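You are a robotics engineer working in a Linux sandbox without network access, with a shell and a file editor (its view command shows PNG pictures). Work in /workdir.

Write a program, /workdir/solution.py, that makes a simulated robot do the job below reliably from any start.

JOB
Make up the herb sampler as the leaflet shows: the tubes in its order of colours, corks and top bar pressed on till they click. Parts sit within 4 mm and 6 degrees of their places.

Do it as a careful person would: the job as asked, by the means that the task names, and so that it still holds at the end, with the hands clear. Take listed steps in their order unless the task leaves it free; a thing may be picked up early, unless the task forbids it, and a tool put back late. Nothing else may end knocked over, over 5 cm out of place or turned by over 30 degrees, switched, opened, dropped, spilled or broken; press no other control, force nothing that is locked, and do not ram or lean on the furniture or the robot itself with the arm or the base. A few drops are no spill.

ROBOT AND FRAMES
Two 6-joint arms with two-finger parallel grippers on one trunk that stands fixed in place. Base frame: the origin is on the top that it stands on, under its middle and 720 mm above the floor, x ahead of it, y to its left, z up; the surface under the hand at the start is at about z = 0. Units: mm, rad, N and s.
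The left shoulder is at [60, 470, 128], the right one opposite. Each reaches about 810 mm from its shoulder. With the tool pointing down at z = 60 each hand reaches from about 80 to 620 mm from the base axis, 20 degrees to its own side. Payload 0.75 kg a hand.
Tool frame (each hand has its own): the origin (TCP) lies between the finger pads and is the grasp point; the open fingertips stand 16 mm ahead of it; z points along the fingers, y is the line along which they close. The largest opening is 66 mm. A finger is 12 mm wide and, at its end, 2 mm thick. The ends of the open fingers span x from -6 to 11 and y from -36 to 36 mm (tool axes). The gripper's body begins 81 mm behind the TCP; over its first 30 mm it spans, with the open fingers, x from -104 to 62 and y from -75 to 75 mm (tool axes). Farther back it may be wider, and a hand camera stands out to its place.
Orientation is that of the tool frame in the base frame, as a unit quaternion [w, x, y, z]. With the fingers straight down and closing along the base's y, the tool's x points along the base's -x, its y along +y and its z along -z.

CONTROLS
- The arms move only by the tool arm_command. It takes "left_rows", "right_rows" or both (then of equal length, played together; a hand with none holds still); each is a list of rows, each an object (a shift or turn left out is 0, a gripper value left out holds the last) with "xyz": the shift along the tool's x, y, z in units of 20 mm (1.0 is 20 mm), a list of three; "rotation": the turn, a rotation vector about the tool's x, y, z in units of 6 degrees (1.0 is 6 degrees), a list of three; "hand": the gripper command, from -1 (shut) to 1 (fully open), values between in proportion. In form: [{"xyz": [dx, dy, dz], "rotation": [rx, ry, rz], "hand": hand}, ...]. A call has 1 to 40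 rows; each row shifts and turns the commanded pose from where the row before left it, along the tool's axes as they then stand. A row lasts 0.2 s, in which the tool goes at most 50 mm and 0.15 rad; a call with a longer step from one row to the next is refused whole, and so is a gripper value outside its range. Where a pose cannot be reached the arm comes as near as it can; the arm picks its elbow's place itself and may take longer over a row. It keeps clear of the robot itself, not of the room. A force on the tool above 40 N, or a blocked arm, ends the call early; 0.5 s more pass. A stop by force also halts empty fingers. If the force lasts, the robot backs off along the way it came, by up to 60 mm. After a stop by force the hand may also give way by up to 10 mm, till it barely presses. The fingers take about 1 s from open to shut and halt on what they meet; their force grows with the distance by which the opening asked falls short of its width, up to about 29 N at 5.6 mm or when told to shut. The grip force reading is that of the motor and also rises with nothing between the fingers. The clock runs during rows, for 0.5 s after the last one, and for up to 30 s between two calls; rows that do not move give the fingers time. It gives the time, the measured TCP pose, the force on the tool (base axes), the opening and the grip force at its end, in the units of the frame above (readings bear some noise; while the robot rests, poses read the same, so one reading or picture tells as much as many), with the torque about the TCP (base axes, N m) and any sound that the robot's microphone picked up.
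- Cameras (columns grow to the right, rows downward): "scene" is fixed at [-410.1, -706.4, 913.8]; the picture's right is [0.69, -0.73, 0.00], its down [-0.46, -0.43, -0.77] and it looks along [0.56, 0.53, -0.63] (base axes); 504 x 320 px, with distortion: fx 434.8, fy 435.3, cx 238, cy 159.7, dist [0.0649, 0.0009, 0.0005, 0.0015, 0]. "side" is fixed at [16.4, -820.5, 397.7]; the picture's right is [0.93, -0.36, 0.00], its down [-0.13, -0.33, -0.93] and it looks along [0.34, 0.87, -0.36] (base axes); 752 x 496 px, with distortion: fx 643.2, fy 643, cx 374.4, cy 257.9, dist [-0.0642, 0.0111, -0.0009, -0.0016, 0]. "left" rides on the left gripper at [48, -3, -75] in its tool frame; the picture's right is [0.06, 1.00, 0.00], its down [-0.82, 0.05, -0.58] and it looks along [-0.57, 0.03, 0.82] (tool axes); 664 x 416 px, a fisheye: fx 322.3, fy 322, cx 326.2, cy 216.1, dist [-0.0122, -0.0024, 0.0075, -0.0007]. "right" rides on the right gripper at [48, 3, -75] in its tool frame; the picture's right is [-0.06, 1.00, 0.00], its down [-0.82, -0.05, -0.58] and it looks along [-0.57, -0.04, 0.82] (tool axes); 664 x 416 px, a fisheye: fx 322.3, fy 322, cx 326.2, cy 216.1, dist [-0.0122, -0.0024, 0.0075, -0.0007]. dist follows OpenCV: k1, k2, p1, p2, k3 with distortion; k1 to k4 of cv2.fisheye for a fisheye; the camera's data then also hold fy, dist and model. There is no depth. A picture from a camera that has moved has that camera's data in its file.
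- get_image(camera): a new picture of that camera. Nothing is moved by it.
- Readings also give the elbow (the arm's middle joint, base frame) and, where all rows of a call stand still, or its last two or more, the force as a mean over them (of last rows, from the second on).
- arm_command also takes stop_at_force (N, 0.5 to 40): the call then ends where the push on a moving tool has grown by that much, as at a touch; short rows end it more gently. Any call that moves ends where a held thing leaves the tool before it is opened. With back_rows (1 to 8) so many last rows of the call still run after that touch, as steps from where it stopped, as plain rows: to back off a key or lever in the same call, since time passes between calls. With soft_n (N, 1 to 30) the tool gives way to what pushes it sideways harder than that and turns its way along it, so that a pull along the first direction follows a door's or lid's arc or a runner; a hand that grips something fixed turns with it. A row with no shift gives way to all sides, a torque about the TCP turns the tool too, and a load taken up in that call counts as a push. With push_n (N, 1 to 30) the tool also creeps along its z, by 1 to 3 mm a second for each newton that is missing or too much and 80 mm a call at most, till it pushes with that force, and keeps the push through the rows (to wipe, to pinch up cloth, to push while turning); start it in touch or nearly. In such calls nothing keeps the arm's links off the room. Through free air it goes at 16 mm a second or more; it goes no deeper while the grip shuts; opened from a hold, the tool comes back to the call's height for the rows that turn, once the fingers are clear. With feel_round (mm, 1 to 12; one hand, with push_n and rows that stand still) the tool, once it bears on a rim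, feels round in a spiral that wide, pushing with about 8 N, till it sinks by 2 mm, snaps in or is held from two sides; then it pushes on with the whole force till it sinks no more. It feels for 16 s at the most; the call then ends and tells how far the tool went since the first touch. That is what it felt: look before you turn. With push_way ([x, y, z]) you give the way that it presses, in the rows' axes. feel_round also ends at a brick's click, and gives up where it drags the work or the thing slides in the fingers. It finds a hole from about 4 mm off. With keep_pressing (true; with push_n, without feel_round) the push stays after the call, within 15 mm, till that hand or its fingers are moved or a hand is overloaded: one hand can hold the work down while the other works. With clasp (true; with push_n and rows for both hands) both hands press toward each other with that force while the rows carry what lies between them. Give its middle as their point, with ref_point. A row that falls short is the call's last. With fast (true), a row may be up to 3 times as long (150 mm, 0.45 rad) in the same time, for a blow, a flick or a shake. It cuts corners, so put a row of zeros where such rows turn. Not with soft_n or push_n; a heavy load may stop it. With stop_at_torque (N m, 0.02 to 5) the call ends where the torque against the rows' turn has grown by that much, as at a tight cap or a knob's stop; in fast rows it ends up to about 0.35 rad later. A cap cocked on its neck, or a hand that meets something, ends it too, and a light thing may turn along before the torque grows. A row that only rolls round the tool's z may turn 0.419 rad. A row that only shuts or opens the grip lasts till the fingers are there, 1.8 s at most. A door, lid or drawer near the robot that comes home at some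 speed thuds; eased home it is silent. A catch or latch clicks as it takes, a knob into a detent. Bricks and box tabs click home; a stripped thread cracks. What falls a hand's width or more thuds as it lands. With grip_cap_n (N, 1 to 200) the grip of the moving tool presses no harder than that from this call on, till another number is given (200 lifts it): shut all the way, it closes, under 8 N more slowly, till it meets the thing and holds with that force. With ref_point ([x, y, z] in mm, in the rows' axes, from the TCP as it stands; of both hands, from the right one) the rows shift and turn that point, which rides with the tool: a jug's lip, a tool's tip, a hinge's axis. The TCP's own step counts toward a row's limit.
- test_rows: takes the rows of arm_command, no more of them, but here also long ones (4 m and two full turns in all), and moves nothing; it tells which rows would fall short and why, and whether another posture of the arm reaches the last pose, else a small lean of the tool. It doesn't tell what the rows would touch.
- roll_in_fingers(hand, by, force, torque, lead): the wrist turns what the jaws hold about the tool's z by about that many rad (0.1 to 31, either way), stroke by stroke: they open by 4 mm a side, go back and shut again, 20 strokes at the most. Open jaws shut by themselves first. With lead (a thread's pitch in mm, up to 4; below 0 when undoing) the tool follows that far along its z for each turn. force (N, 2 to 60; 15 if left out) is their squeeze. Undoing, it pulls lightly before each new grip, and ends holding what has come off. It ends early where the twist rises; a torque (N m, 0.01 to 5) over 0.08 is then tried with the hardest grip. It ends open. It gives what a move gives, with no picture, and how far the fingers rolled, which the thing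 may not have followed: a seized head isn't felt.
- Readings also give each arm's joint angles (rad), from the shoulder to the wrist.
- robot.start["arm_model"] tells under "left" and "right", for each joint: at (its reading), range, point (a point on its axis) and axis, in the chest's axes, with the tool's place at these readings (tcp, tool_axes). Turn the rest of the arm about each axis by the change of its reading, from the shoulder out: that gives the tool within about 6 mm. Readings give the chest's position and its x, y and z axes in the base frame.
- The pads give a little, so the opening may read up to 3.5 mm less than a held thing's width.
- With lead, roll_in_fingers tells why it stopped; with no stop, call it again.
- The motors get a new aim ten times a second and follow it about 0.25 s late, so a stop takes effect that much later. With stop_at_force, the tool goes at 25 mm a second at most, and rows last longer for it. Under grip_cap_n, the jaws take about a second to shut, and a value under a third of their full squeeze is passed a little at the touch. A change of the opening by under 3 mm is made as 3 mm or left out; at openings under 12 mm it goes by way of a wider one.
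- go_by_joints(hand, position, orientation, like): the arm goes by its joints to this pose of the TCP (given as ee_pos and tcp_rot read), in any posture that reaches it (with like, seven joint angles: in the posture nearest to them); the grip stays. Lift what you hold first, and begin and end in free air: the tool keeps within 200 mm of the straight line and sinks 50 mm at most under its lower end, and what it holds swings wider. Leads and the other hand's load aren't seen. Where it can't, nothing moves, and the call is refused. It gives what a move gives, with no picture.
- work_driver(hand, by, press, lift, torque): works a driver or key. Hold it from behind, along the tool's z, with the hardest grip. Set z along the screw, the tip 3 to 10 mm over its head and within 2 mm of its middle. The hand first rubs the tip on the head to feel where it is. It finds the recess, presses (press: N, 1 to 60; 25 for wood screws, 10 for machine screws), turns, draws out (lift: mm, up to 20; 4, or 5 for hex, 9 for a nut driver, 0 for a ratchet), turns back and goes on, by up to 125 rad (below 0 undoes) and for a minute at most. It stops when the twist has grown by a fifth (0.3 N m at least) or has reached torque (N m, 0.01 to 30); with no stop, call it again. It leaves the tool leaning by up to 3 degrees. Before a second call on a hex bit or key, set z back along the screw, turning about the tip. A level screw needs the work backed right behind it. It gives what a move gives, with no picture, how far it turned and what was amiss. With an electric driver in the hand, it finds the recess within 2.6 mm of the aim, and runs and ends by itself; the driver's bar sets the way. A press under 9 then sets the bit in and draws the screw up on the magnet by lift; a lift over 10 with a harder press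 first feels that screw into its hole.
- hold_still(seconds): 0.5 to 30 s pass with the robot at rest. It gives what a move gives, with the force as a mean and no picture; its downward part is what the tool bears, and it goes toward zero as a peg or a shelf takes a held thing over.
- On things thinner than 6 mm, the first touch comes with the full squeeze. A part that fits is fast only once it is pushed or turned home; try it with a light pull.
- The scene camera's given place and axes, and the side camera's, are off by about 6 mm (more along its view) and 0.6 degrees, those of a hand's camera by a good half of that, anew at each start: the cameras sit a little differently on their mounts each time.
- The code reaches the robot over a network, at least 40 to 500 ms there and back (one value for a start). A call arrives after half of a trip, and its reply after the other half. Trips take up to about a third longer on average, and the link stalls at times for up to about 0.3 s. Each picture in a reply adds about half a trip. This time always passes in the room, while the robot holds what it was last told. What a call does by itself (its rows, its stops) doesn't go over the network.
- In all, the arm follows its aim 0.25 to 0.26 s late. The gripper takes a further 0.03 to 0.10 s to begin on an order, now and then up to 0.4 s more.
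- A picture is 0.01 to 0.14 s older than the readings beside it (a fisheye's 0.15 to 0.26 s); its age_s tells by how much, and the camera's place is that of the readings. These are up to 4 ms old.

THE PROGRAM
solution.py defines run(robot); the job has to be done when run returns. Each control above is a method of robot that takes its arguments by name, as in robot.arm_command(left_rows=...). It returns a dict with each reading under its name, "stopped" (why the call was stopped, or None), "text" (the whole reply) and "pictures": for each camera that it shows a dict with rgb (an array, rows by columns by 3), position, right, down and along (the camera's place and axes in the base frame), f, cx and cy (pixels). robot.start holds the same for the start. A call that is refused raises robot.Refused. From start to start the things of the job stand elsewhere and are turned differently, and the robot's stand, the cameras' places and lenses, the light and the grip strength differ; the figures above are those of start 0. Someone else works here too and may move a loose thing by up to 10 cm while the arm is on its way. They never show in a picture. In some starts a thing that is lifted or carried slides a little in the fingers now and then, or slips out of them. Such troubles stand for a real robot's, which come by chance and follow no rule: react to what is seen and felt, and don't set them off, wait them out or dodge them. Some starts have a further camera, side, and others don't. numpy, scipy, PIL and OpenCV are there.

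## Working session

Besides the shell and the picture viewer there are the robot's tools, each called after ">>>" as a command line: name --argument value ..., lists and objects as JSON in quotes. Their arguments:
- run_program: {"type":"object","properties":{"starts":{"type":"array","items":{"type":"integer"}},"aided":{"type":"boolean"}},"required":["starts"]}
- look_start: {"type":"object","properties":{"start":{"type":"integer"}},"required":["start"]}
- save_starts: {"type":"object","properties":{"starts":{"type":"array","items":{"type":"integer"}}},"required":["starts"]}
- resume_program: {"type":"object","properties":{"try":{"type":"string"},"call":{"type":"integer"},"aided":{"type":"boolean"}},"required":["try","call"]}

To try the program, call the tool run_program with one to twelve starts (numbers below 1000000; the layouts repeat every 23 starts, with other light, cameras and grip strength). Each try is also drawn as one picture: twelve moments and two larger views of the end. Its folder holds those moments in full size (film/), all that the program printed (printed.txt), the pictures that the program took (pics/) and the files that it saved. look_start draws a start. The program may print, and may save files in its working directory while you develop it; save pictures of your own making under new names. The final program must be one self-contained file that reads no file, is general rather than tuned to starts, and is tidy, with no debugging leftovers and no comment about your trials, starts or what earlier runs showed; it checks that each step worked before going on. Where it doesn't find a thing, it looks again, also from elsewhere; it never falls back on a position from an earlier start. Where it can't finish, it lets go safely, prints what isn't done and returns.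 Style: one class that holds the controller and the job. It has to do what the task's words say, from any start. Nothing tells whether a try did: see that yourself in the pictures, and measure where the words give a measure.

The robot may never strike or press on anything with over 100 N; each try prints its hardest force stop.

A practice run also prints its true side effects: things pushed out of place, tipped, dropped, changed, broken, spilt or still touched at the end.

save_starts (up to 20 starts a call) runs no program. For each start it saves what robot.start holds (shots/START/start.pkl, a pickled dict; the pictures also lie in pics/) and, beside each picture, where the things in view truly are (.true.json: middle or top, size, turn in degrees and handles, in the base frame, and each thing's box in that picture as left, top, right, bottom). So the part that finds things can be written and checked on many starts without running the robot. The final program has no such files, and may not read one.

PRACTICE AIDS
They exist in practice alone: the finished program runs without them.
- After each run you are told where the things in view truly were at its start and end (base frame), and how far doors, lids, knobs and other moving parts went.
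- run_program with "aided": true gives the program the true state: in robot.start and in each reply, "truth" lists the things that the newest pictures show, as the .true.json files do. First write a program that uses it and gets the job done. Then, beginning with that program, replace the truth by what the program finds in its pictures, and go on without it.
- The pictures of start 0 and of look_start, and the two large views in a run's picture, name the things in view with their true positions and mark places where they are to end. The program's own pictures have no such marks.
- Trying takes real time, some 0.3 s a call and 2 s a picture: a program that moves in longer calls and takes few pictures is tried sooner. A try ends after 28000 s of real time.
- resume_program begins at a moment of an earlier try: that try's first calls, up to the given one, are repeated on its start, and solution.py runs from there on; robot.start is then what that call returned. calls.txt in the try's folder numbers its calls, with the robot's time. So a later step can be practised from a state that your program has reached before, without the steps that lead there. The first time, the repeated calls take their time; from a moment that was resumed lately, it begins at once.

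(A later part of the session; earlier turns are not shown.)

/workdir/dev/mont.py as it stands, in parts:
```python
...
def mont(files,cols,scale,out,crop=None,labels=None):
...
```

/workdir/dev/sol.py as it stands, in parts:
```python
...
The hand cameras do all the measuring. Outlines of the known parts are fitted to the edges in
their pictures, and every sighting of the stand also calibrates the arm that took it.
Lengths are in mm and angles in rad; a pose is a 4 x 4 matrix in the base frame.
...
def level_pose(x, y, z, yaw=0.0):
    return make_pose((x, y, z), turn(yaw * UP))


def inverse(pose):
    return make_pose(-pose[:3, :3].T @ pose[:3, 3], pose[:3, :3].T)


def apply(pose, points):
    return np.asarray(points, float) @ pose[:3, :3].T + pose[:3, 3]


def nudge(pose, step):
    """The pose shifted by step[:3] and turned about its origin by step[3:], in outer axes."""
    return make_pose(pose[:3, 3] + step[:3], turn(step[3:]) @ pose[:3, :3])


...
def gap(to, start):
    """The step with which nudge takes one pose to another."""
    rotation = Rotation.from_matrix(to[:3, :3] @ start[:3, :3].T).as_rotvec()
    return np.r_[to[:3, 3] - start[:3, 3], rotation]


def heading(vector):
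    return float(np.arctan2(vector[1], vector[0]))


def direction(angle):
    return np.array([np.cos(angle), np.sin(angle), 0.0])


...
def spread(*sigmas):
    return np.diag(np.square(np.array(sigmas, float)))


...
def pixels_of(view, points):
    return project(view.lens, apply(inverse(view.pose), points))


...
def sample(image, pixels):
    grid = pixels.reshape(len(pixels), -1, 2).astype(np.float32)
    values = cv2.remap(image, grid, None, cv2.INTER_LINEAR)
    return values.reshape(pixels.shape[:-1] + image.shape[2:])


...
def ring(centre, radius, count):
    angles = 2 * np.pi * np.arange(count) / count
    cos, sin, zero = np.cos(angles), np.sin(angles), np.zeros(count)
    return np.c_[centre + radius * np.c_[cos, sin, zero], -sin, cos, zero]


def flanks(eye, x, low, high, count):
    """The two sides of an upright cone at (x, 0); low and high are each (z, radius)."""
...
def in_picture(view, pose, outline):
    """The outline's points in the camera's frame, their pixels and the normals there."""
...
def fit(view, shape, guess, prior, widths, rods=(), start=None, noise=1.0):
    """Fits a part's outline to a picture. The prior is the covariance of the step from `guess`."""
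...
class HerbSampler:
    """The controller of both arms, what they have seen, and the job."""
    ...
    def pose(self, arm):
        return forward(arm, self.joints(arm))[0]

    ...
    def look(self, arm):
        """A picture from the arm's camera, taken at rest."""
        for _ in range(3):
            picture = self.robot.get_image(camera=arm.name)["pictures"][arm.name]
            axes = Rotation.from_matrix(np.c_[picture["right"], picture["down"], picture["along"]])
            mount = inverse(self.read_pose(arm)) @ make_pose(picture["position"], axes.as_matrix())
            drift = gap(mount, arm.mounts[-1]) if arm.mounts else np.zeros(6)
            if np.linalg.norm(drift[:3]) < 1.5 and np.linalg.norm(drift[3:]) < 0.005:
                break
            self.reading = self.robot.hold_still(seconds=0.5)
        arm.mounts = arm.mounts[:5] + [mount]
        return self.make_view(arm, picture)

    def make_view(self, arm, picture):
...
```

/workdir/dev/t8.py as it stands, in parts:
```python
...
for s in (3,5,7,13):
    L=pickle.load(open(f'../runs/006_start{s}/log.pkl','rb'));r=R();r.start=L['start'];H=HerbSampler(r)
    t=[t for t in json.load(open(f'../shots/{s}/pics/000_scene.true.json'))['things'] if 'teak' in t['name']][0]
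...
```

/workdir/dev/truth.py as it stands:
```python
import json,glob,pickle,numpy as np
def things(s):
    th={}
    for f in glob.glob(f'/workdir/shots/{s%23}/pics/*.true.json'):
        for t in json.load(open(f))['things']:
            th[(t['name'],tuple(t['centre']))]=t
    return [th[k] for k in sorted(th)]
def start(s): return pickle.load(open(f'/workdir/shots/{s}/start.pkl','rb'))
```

View /tmp/a.png

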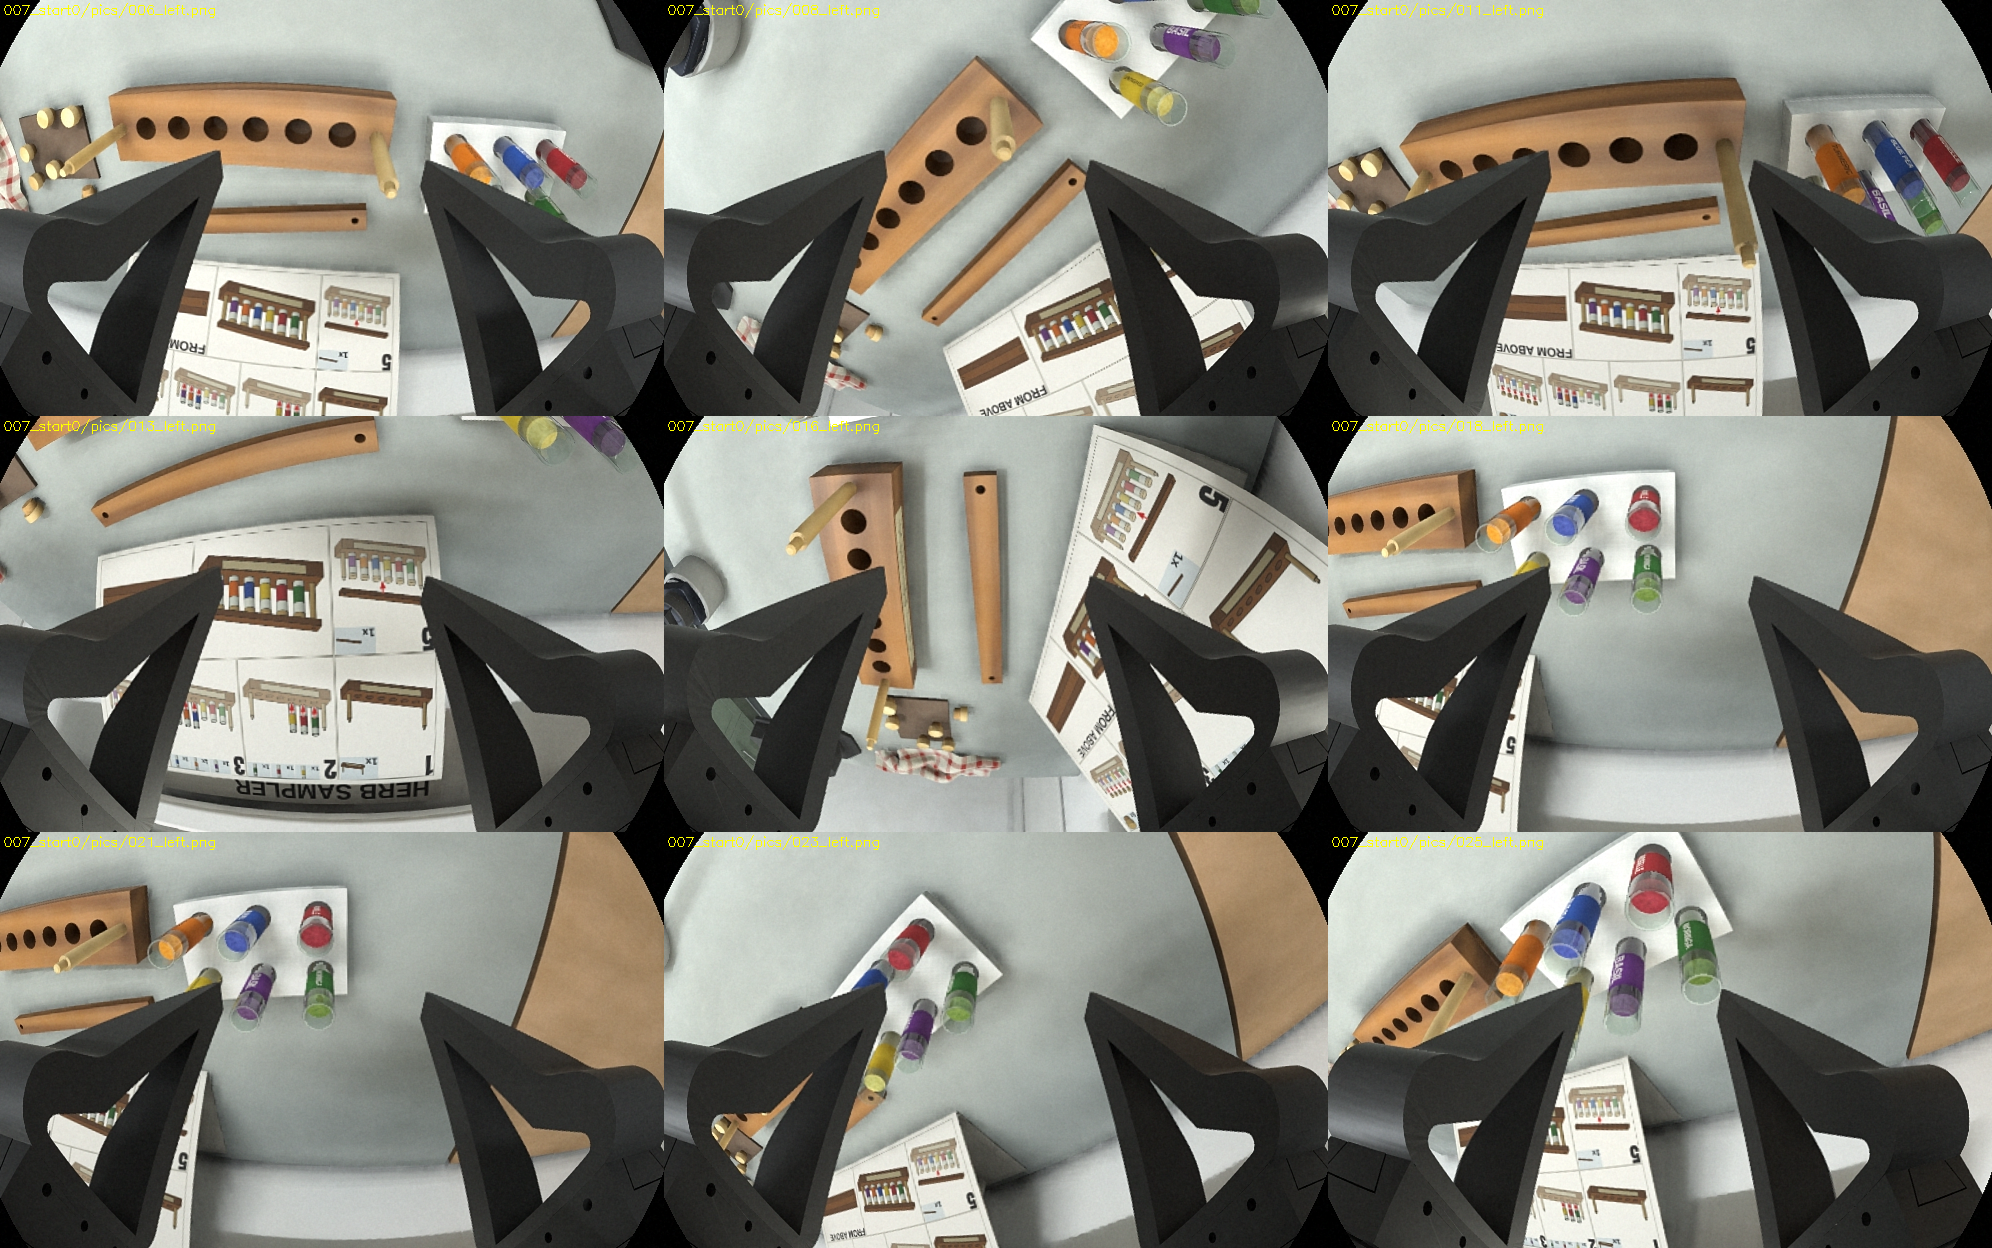

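View /tmp/b.png

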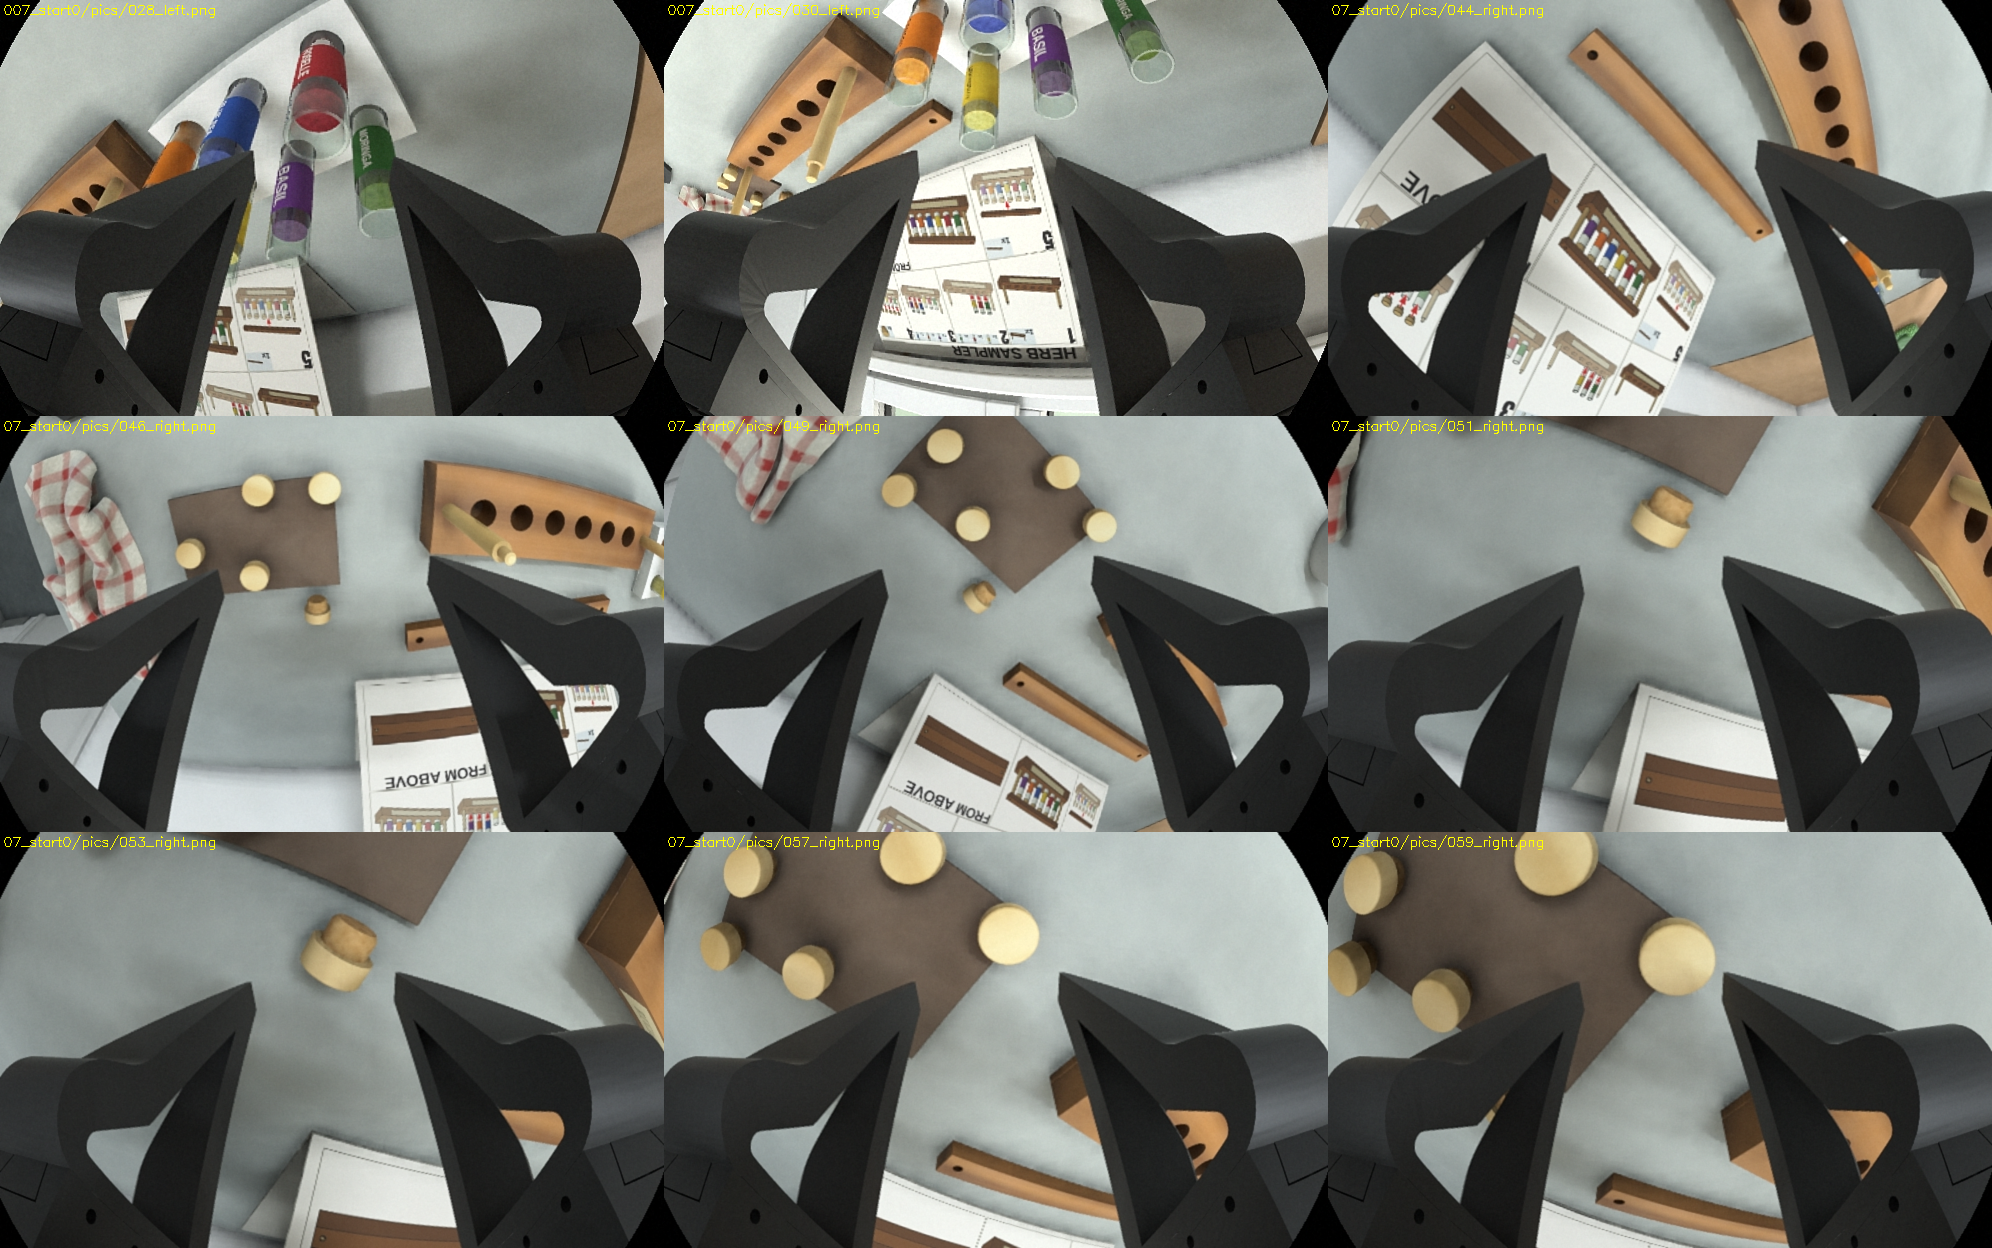

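```bash
cd /workdir/dev; cat > off.py <<'EOF'
"""offline access to the pictures of a run"""
import pickle,glob,os,json,copy
from sol import *
from mont import mont
import truth
class Fake:
    class Refused(Exception): pass
class Run:
    def __init__(s,path):
        s.path=path if os.path.isdir(path) else '/workdir/runs/'+path
        s.L=pickle.load(open(s.path+'/log.pkl','rb'));s.seed=int(s.path.rstrip('/').split('start')[-1])
        files=sorted((f for f in glob.glob(s.path+'/pics/*.png') if not os.path.basename(f).startswith('000_')),key=lambda f:int(os.path.basename(f).split('_')[0]))
        gi=[i for i,c in enumerate(s.L['calls']) if c[0]=='get_image']
        s.files=dict(zip(gi,files[len(files)-len(gi):]));s.views=s.L['views']
        r=Fake();r.start=s.L['start'];s.H=HerbSampler(r)
    def view(s,k,final=False):
        e=s.views[k];H=s.H;arm=getattr(H,e['arm']);i=e['number']-1
        H.reading=e['reading'];src=s.L if final else e
        H.state=src['state'].copy();H.doubt=src['doubt'].copy();arm.mounts=list(e['mounts']);arm.grey=e['grey'];H.slots=copy.deepcopy(e['slots']);arm.load=copy.deepcopy(e['load'])
        pic=dict(s.L['calls'][i][2]['pictures'][e['arm']]);pic['rgb']=cv2.imread(s.files[i])[...,::-1]
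        v=H.make_view(arm,pic);v.tag=e['tag'];v.truth=s.L['calls'][i][2].get('truth');v.number=e['number'];v.file=s.files[i];return v
    def find(s,word): return [k for k,e in enumerate(s.views) if word in e['tag']]
    def at(s,number): return [k for k,e in enumerate(s.views) if e['number']==number][0]
def image(v,scale=1):
    im=np.ascontiguousarray(v.rgb[...,::-1].astype(np.uint8))
    return cv2.resize(im,None,fx=scale,fy=scale,interpolation=cv2.INTER_CUBIC) if scale!=1 else im
def dots(im,px,scale=1,col=(255,0,255),r=1):
    for p in np.atleast_2d(px):
        if np.isfinite(p).all() and abs(p).max()<5000: cv2.circle(im,tuple((((p+.5)*scale-.5)*16).round().astype(int).tolist()),int(r*16),col,-1,cv2.LINE_AA,4)
def outline(im,v,pose,shape,scale=1,col=(255,0,255),r=1):
    o=shape(apply(inverse(pose),v.pose[:3,3]));dots(im,pixels_of(v,apply(pose,o[:,:3])),scale,col,r)
def crop(im,c,half,scale=1):
    c=(np.array(c)*scale).astype(int);h=(np.array(half)*scale*np.ones(2)).astype(int)
    p=cv2.copyMakeBorder(im,4000//4,4000//4,4000//4,4000//4,cv2.BORDER_CONSTANT);c=np.clip(c,-1000+h,np.array(im.shape[1::-1])+1000-h)+1000
    return p[c[1]-h[1]:c[1]+h[1],c[0]-h[0]:c[0]+h[0]].copy()
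def label(im,text): cv2.putText(im,text,(3,13),0,.42,(0,0,0),3);cv2.putText(im,text,(3,13),0,.42,(0,255,255),1);return im
EOF
cat mont.py; cd ..; P=runs/007_start0/pics; python3 dev/mont.py /tmp/a.png 2 3 crop=180,0,480,260 $P/028_left.png $P/030_left.png runs/007_start5/pics/024_left.png runs/007_start5/pics/026_left.png ; ls runs/007_start5/pics | grep png | tr '\n' ' '
```

```text
import sys,cv2,numpy as np
def mont(files,cols,scale,out,crop=None,labels=None):
    ims=[]
    for i,f in enumerate(files):
        im=cv2.imread(f) if isinstance(f,str) else f
        if crop: im=im[crop[1]:crop[3],crop[0]:crop[2]]
        im=cv2.resize(im,None,fx=scale,fy=scale,interpolation=cv2.INTER_CUBIC if scale>1 else cv2.INTER_AREA)
        lab=labels[i] if labels else (f[-28:] if isinstance(f,str) else str(i))
        cv2.putText(im,lab,(3,14),0,0.45,(0,255,255),1)
        ims.append(im)
    h=max(i.shape[0] for i in ims);w=max(i.shape[1] for i in ims)
    rows=(len(ims)+cols-1)//cols
    M=np.zeros((rows*h,cols*w,3),np.uint8)
    for i,im in enumerate(ims):
        r,c=divmod(i,cols);M[r*h:r*h+im.shape[0],c*w:c*w+im.shape[1]]=im
    cv2.imwrite(out,M)
if __name__=='__main__':
    out,cols,scale=sys.argv[1],int(sys.argv[2]),float(sys.argv[3])
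    fs=sys.argv[4:];crop=None
    if fs[0].startswith('crop='):
        crop=[int(x) for x in fs[0][5:].split(',')];fs=fs[1:]
    mont(fs,cols,scale,out,crop)
000_left.png 000_right.png 000_scene.png 000_side.png 006_left.png 008_left.png 011_left.png 013_left.png 016_left.png 018_left.png 021_left.png 023_left.png 025_left.png 028_left.png 030_left.png 034_right.png 037_right.png 039_right.png 042_right.png 044_right.png 047_right.png 050_right.png 055_right.png 059_right.png 061_right.png [ WARN:0@0.029] global loadsave.cpp:275 findDecoder imread_('runs/007_start5/pics/024_left.png'): can't open/read file: check file path/integrity
Traceback (most recent call last):
  File "/workdir/dev/mont.py", line 22, in <module>
    mont(fs,cols,scale,out,crop)
    ~~~~^^^^^^^^^^^^^^^^^^^^^^^^
  File "/workdir/dev/mont.py", line 6, in mont
    if crop: im=im[crop[1]:crop[3],crop[0]:crop[2]]
                ~~^^^^^^^^^^^^^^^^^^^^^^^^^^^^^^^^^
TypeError: 'NoneType' object is not subscriptable
```

```bash
cd /workdir/dev; cat > t10.py <<'EOF'
from off import *
ims=[]
def tube(eye): return np.vstack([ring((0,0,110),12.5,40),flanks(eye,0,(25,12.5),(108,12.5),30)])
for run in ('007_start0','007_start5'):
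    R=Run(run);th=truth.things(R.seed)
    for k in R.find('tube_lo')[:1]+R.find('tube_hi')[:1]:
        v=R.view(k,True);t=[t for t in th if t['name'] in v.tag][0];c=np.array(t['centre'])
        best=None;rng=np.random.default_rng(0);g=level_pose(c[0],c[1],6)
        for i in range(40):
            f=fit(v,tube,g,spread(10,10,2,.01,.01,.001),(8,5,3,2),start=nudge(g,rng.normal(size=6)*[7,7,1,0,0,0]))
            if best is None or f.hits>best.hits:best=f
        print(run,v.tag,best.hits,best.share,gap(best.pose,g).round(2))
        S=5;im=image(v,S);eye=apply(inverse(best.pose),v.pose[:3,3]);d=direction(heading(eye))
        raw=crop(im,pixels_of(v,apply(best.pose,[0,0,75])),(45,85),S)
        outline(im,v,best.pose,tube,S)
        for z in range(0,111,10):
            p=pixels_of(v,apply(best.pose,12.5*d+[0,0,z]));dots(im,p,S,(0,255,255),2);cv2.putText(im,str(z),tuple((p*S).astype(int)+[6,3]),0,.4,(0,255,255))
        ims+=[crop(im,pixels_of(v,apply(best.pose,[0,0,75])),(45,85),S)]
mont(ims,4,1,'/tmp/a.png')
EOF
python3 t10.py
```

```text
007_start0 tube_lo roselle tube 81 0.81 [ 2.1  -2.75 -3.23 -0.   -0.01 -0.  ]
007_start0 tube_hi roselle tube 94 0.94 [ 2.37 -3.59  0.01 -0.   -0.   -0.  ]
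007_start5 tube_lo roselle tube 76 0.76 [-3.03  1.88 -5.35 -0.   -0.01 -0.  ]
007_start5 tube_hi roselle tube 83 0.83 [-2.7   2.08 -3.5   0.   -0.    0.  ]
```

View /tmp/a.png

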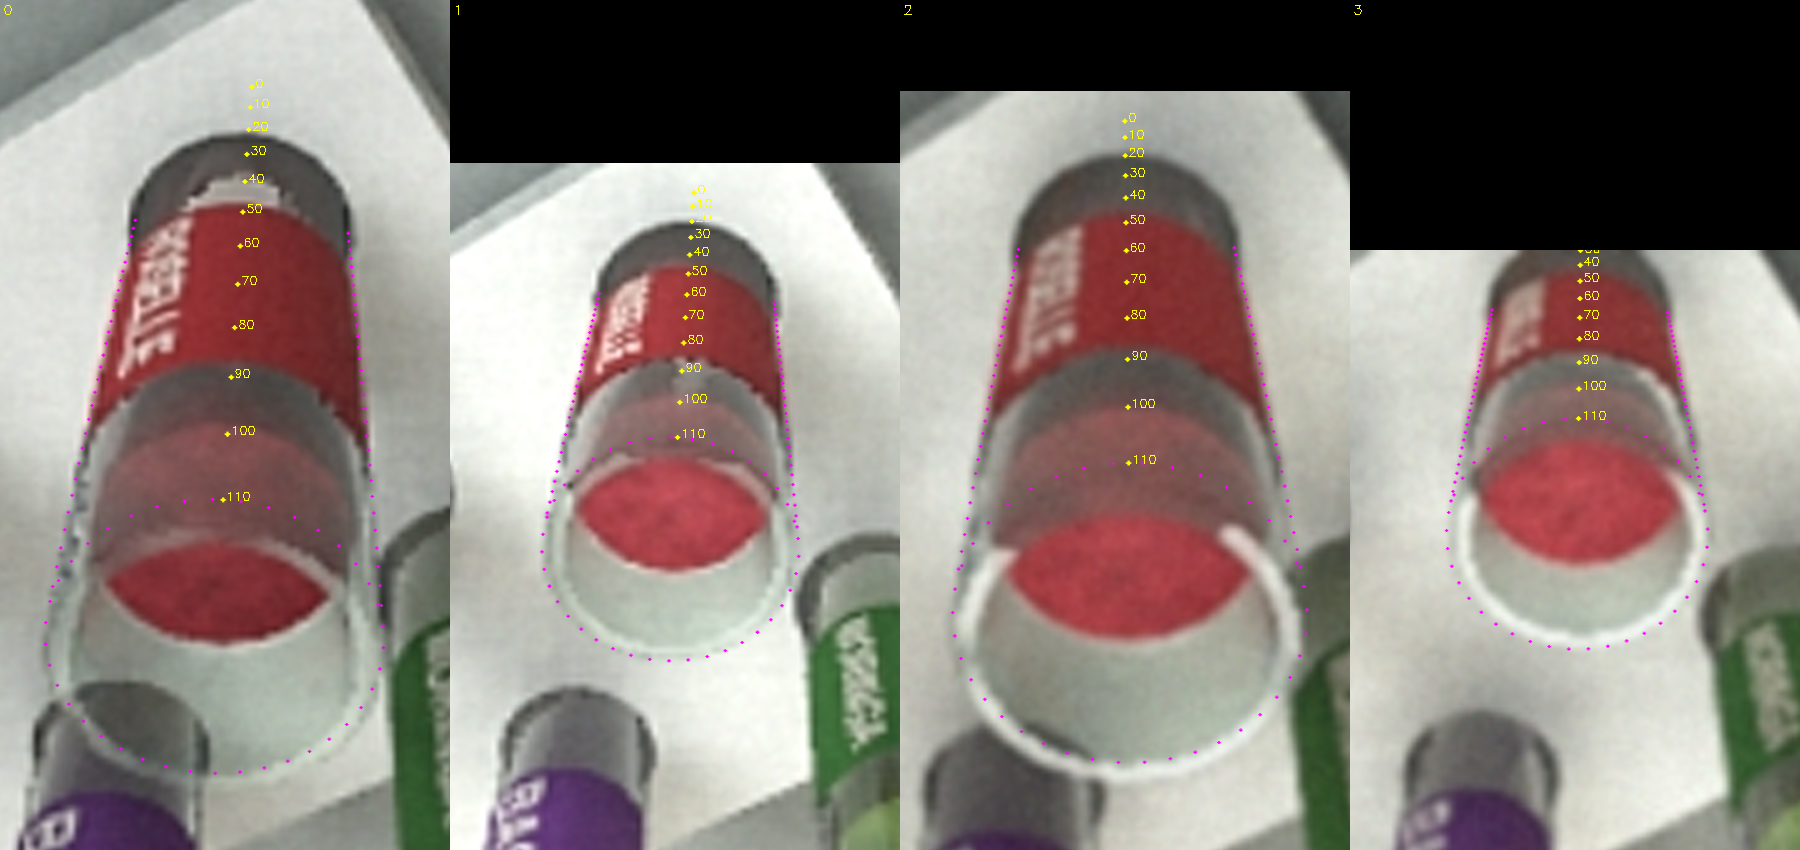

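```bash
cd /workdir/dev; cat > t11.py <<'EOF'
from off import *
from scipy.optimize import minimize
def arc(eye,z,r,n,span=1.2,far=False):
    a=heading(eye)+np.pi*far+np.linspace(-span,span,n);c,s,o=np.cos(a),np.sin(a),np.zeros(n)
    return np.c_[r*c,r*s,o+z,-s,c,o]
def shape(d): 
    r,lo,hi,top,rin=d
    return lambda eye:np.vstack([flanks(eye,0,(lo+2,r),(hi-2,r),14),arc(eye,lo,r,16),arc(eye,hi,r,16),arc(eye,top,rin,14,.9),arc(eye,top,rin,14,1.,True)])
def energy(v,pose,sh,w):
    o=sh(apply(inverse(pose),v.pose[:3,3]));_,px,n=in_picture(v,pose,o)
    ok=sample(v.clear,px)>.9
    g=np.linalg.norm(sample(v.smooth,px+w*n)-sample(v.smooth,px-w*n),axis=1)
    return (np.sqrt(g)*ok).sum()
ims=[]
for run in ('007_start0','007_start5'):
    R=Run(run);th=truth.things(R.seed)
    vs=[R.view(k,True) for k in R.find('tube')]
    for name in ('roselle','basil','moringa'):
        c=np.array([t for t in th if name in t['name']][0]['centre'])
        best=None
        for dx in range(-6,7,3):
          for dy in range(-6,7,3):
            x0=np.r_[c[0]+dx,c[1]+dy,12.1,43,83,110,10.5]
            f=lambda x,w=1.5:-sum(energy(v,level_pose(x[0],x[1],6),shape(x[2:]),w) for v in vs)
            e=f(x0,3)
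            if best is None or e<best[0]:best=(e,x0)
        x=best[1]
        for w in (2.5,1.5,.8): x=minimize(lambda x:f(x,w),x,method='Nelder-Mead',options=dict(initial_simplex=np.vstack([x,x+np.diag([1,1,.3,2,2,2,.3])]),maxfev=700,xatol=.05,fatol=.05)).x
        print(run,name,(x[:2]-c[:2]).round(1),x[2:].round(2))
        v=[v for v in vs if 'lo' in v.tag][0];im=image(v,4);P=level_pose(x[0],x[1],6);outline(im,v,P,shape(x[2:]),4,(0,255,255))
        ims.append(crop(im,pixels_of(v,apply(P,[0,0,75])),(40,85),4))
mont(ims,6,1,'/tmp/a.png')
EOF
time python3 t11.py
```

```text
007_start0 roselle [ 3.4 -4. ] [ 12.8   41.23  81.47 106.86  10.78]
007_start0 basil [ 1.  -3.8] [ 12.61  42.78  82.64 110.05  10.45]
007_start0 moringa [ 1.9 -4.2] [ 12.57  43.75  82.31 107.74  11.23]
007_start5 roselle [-2.   1.8] [ 12.92  39.76  79.74 105.12  10.65]
007_start5 basil [-3.  2.] [ 12.6   41.65  72.49 104.81  11.37]
007_start5 moringa [-2.5  2.1] [ 12.68  40.16  75.16 104.61  11.49]
real	0m5.841s
user	0m5.801s
sys	0m0.236s
```

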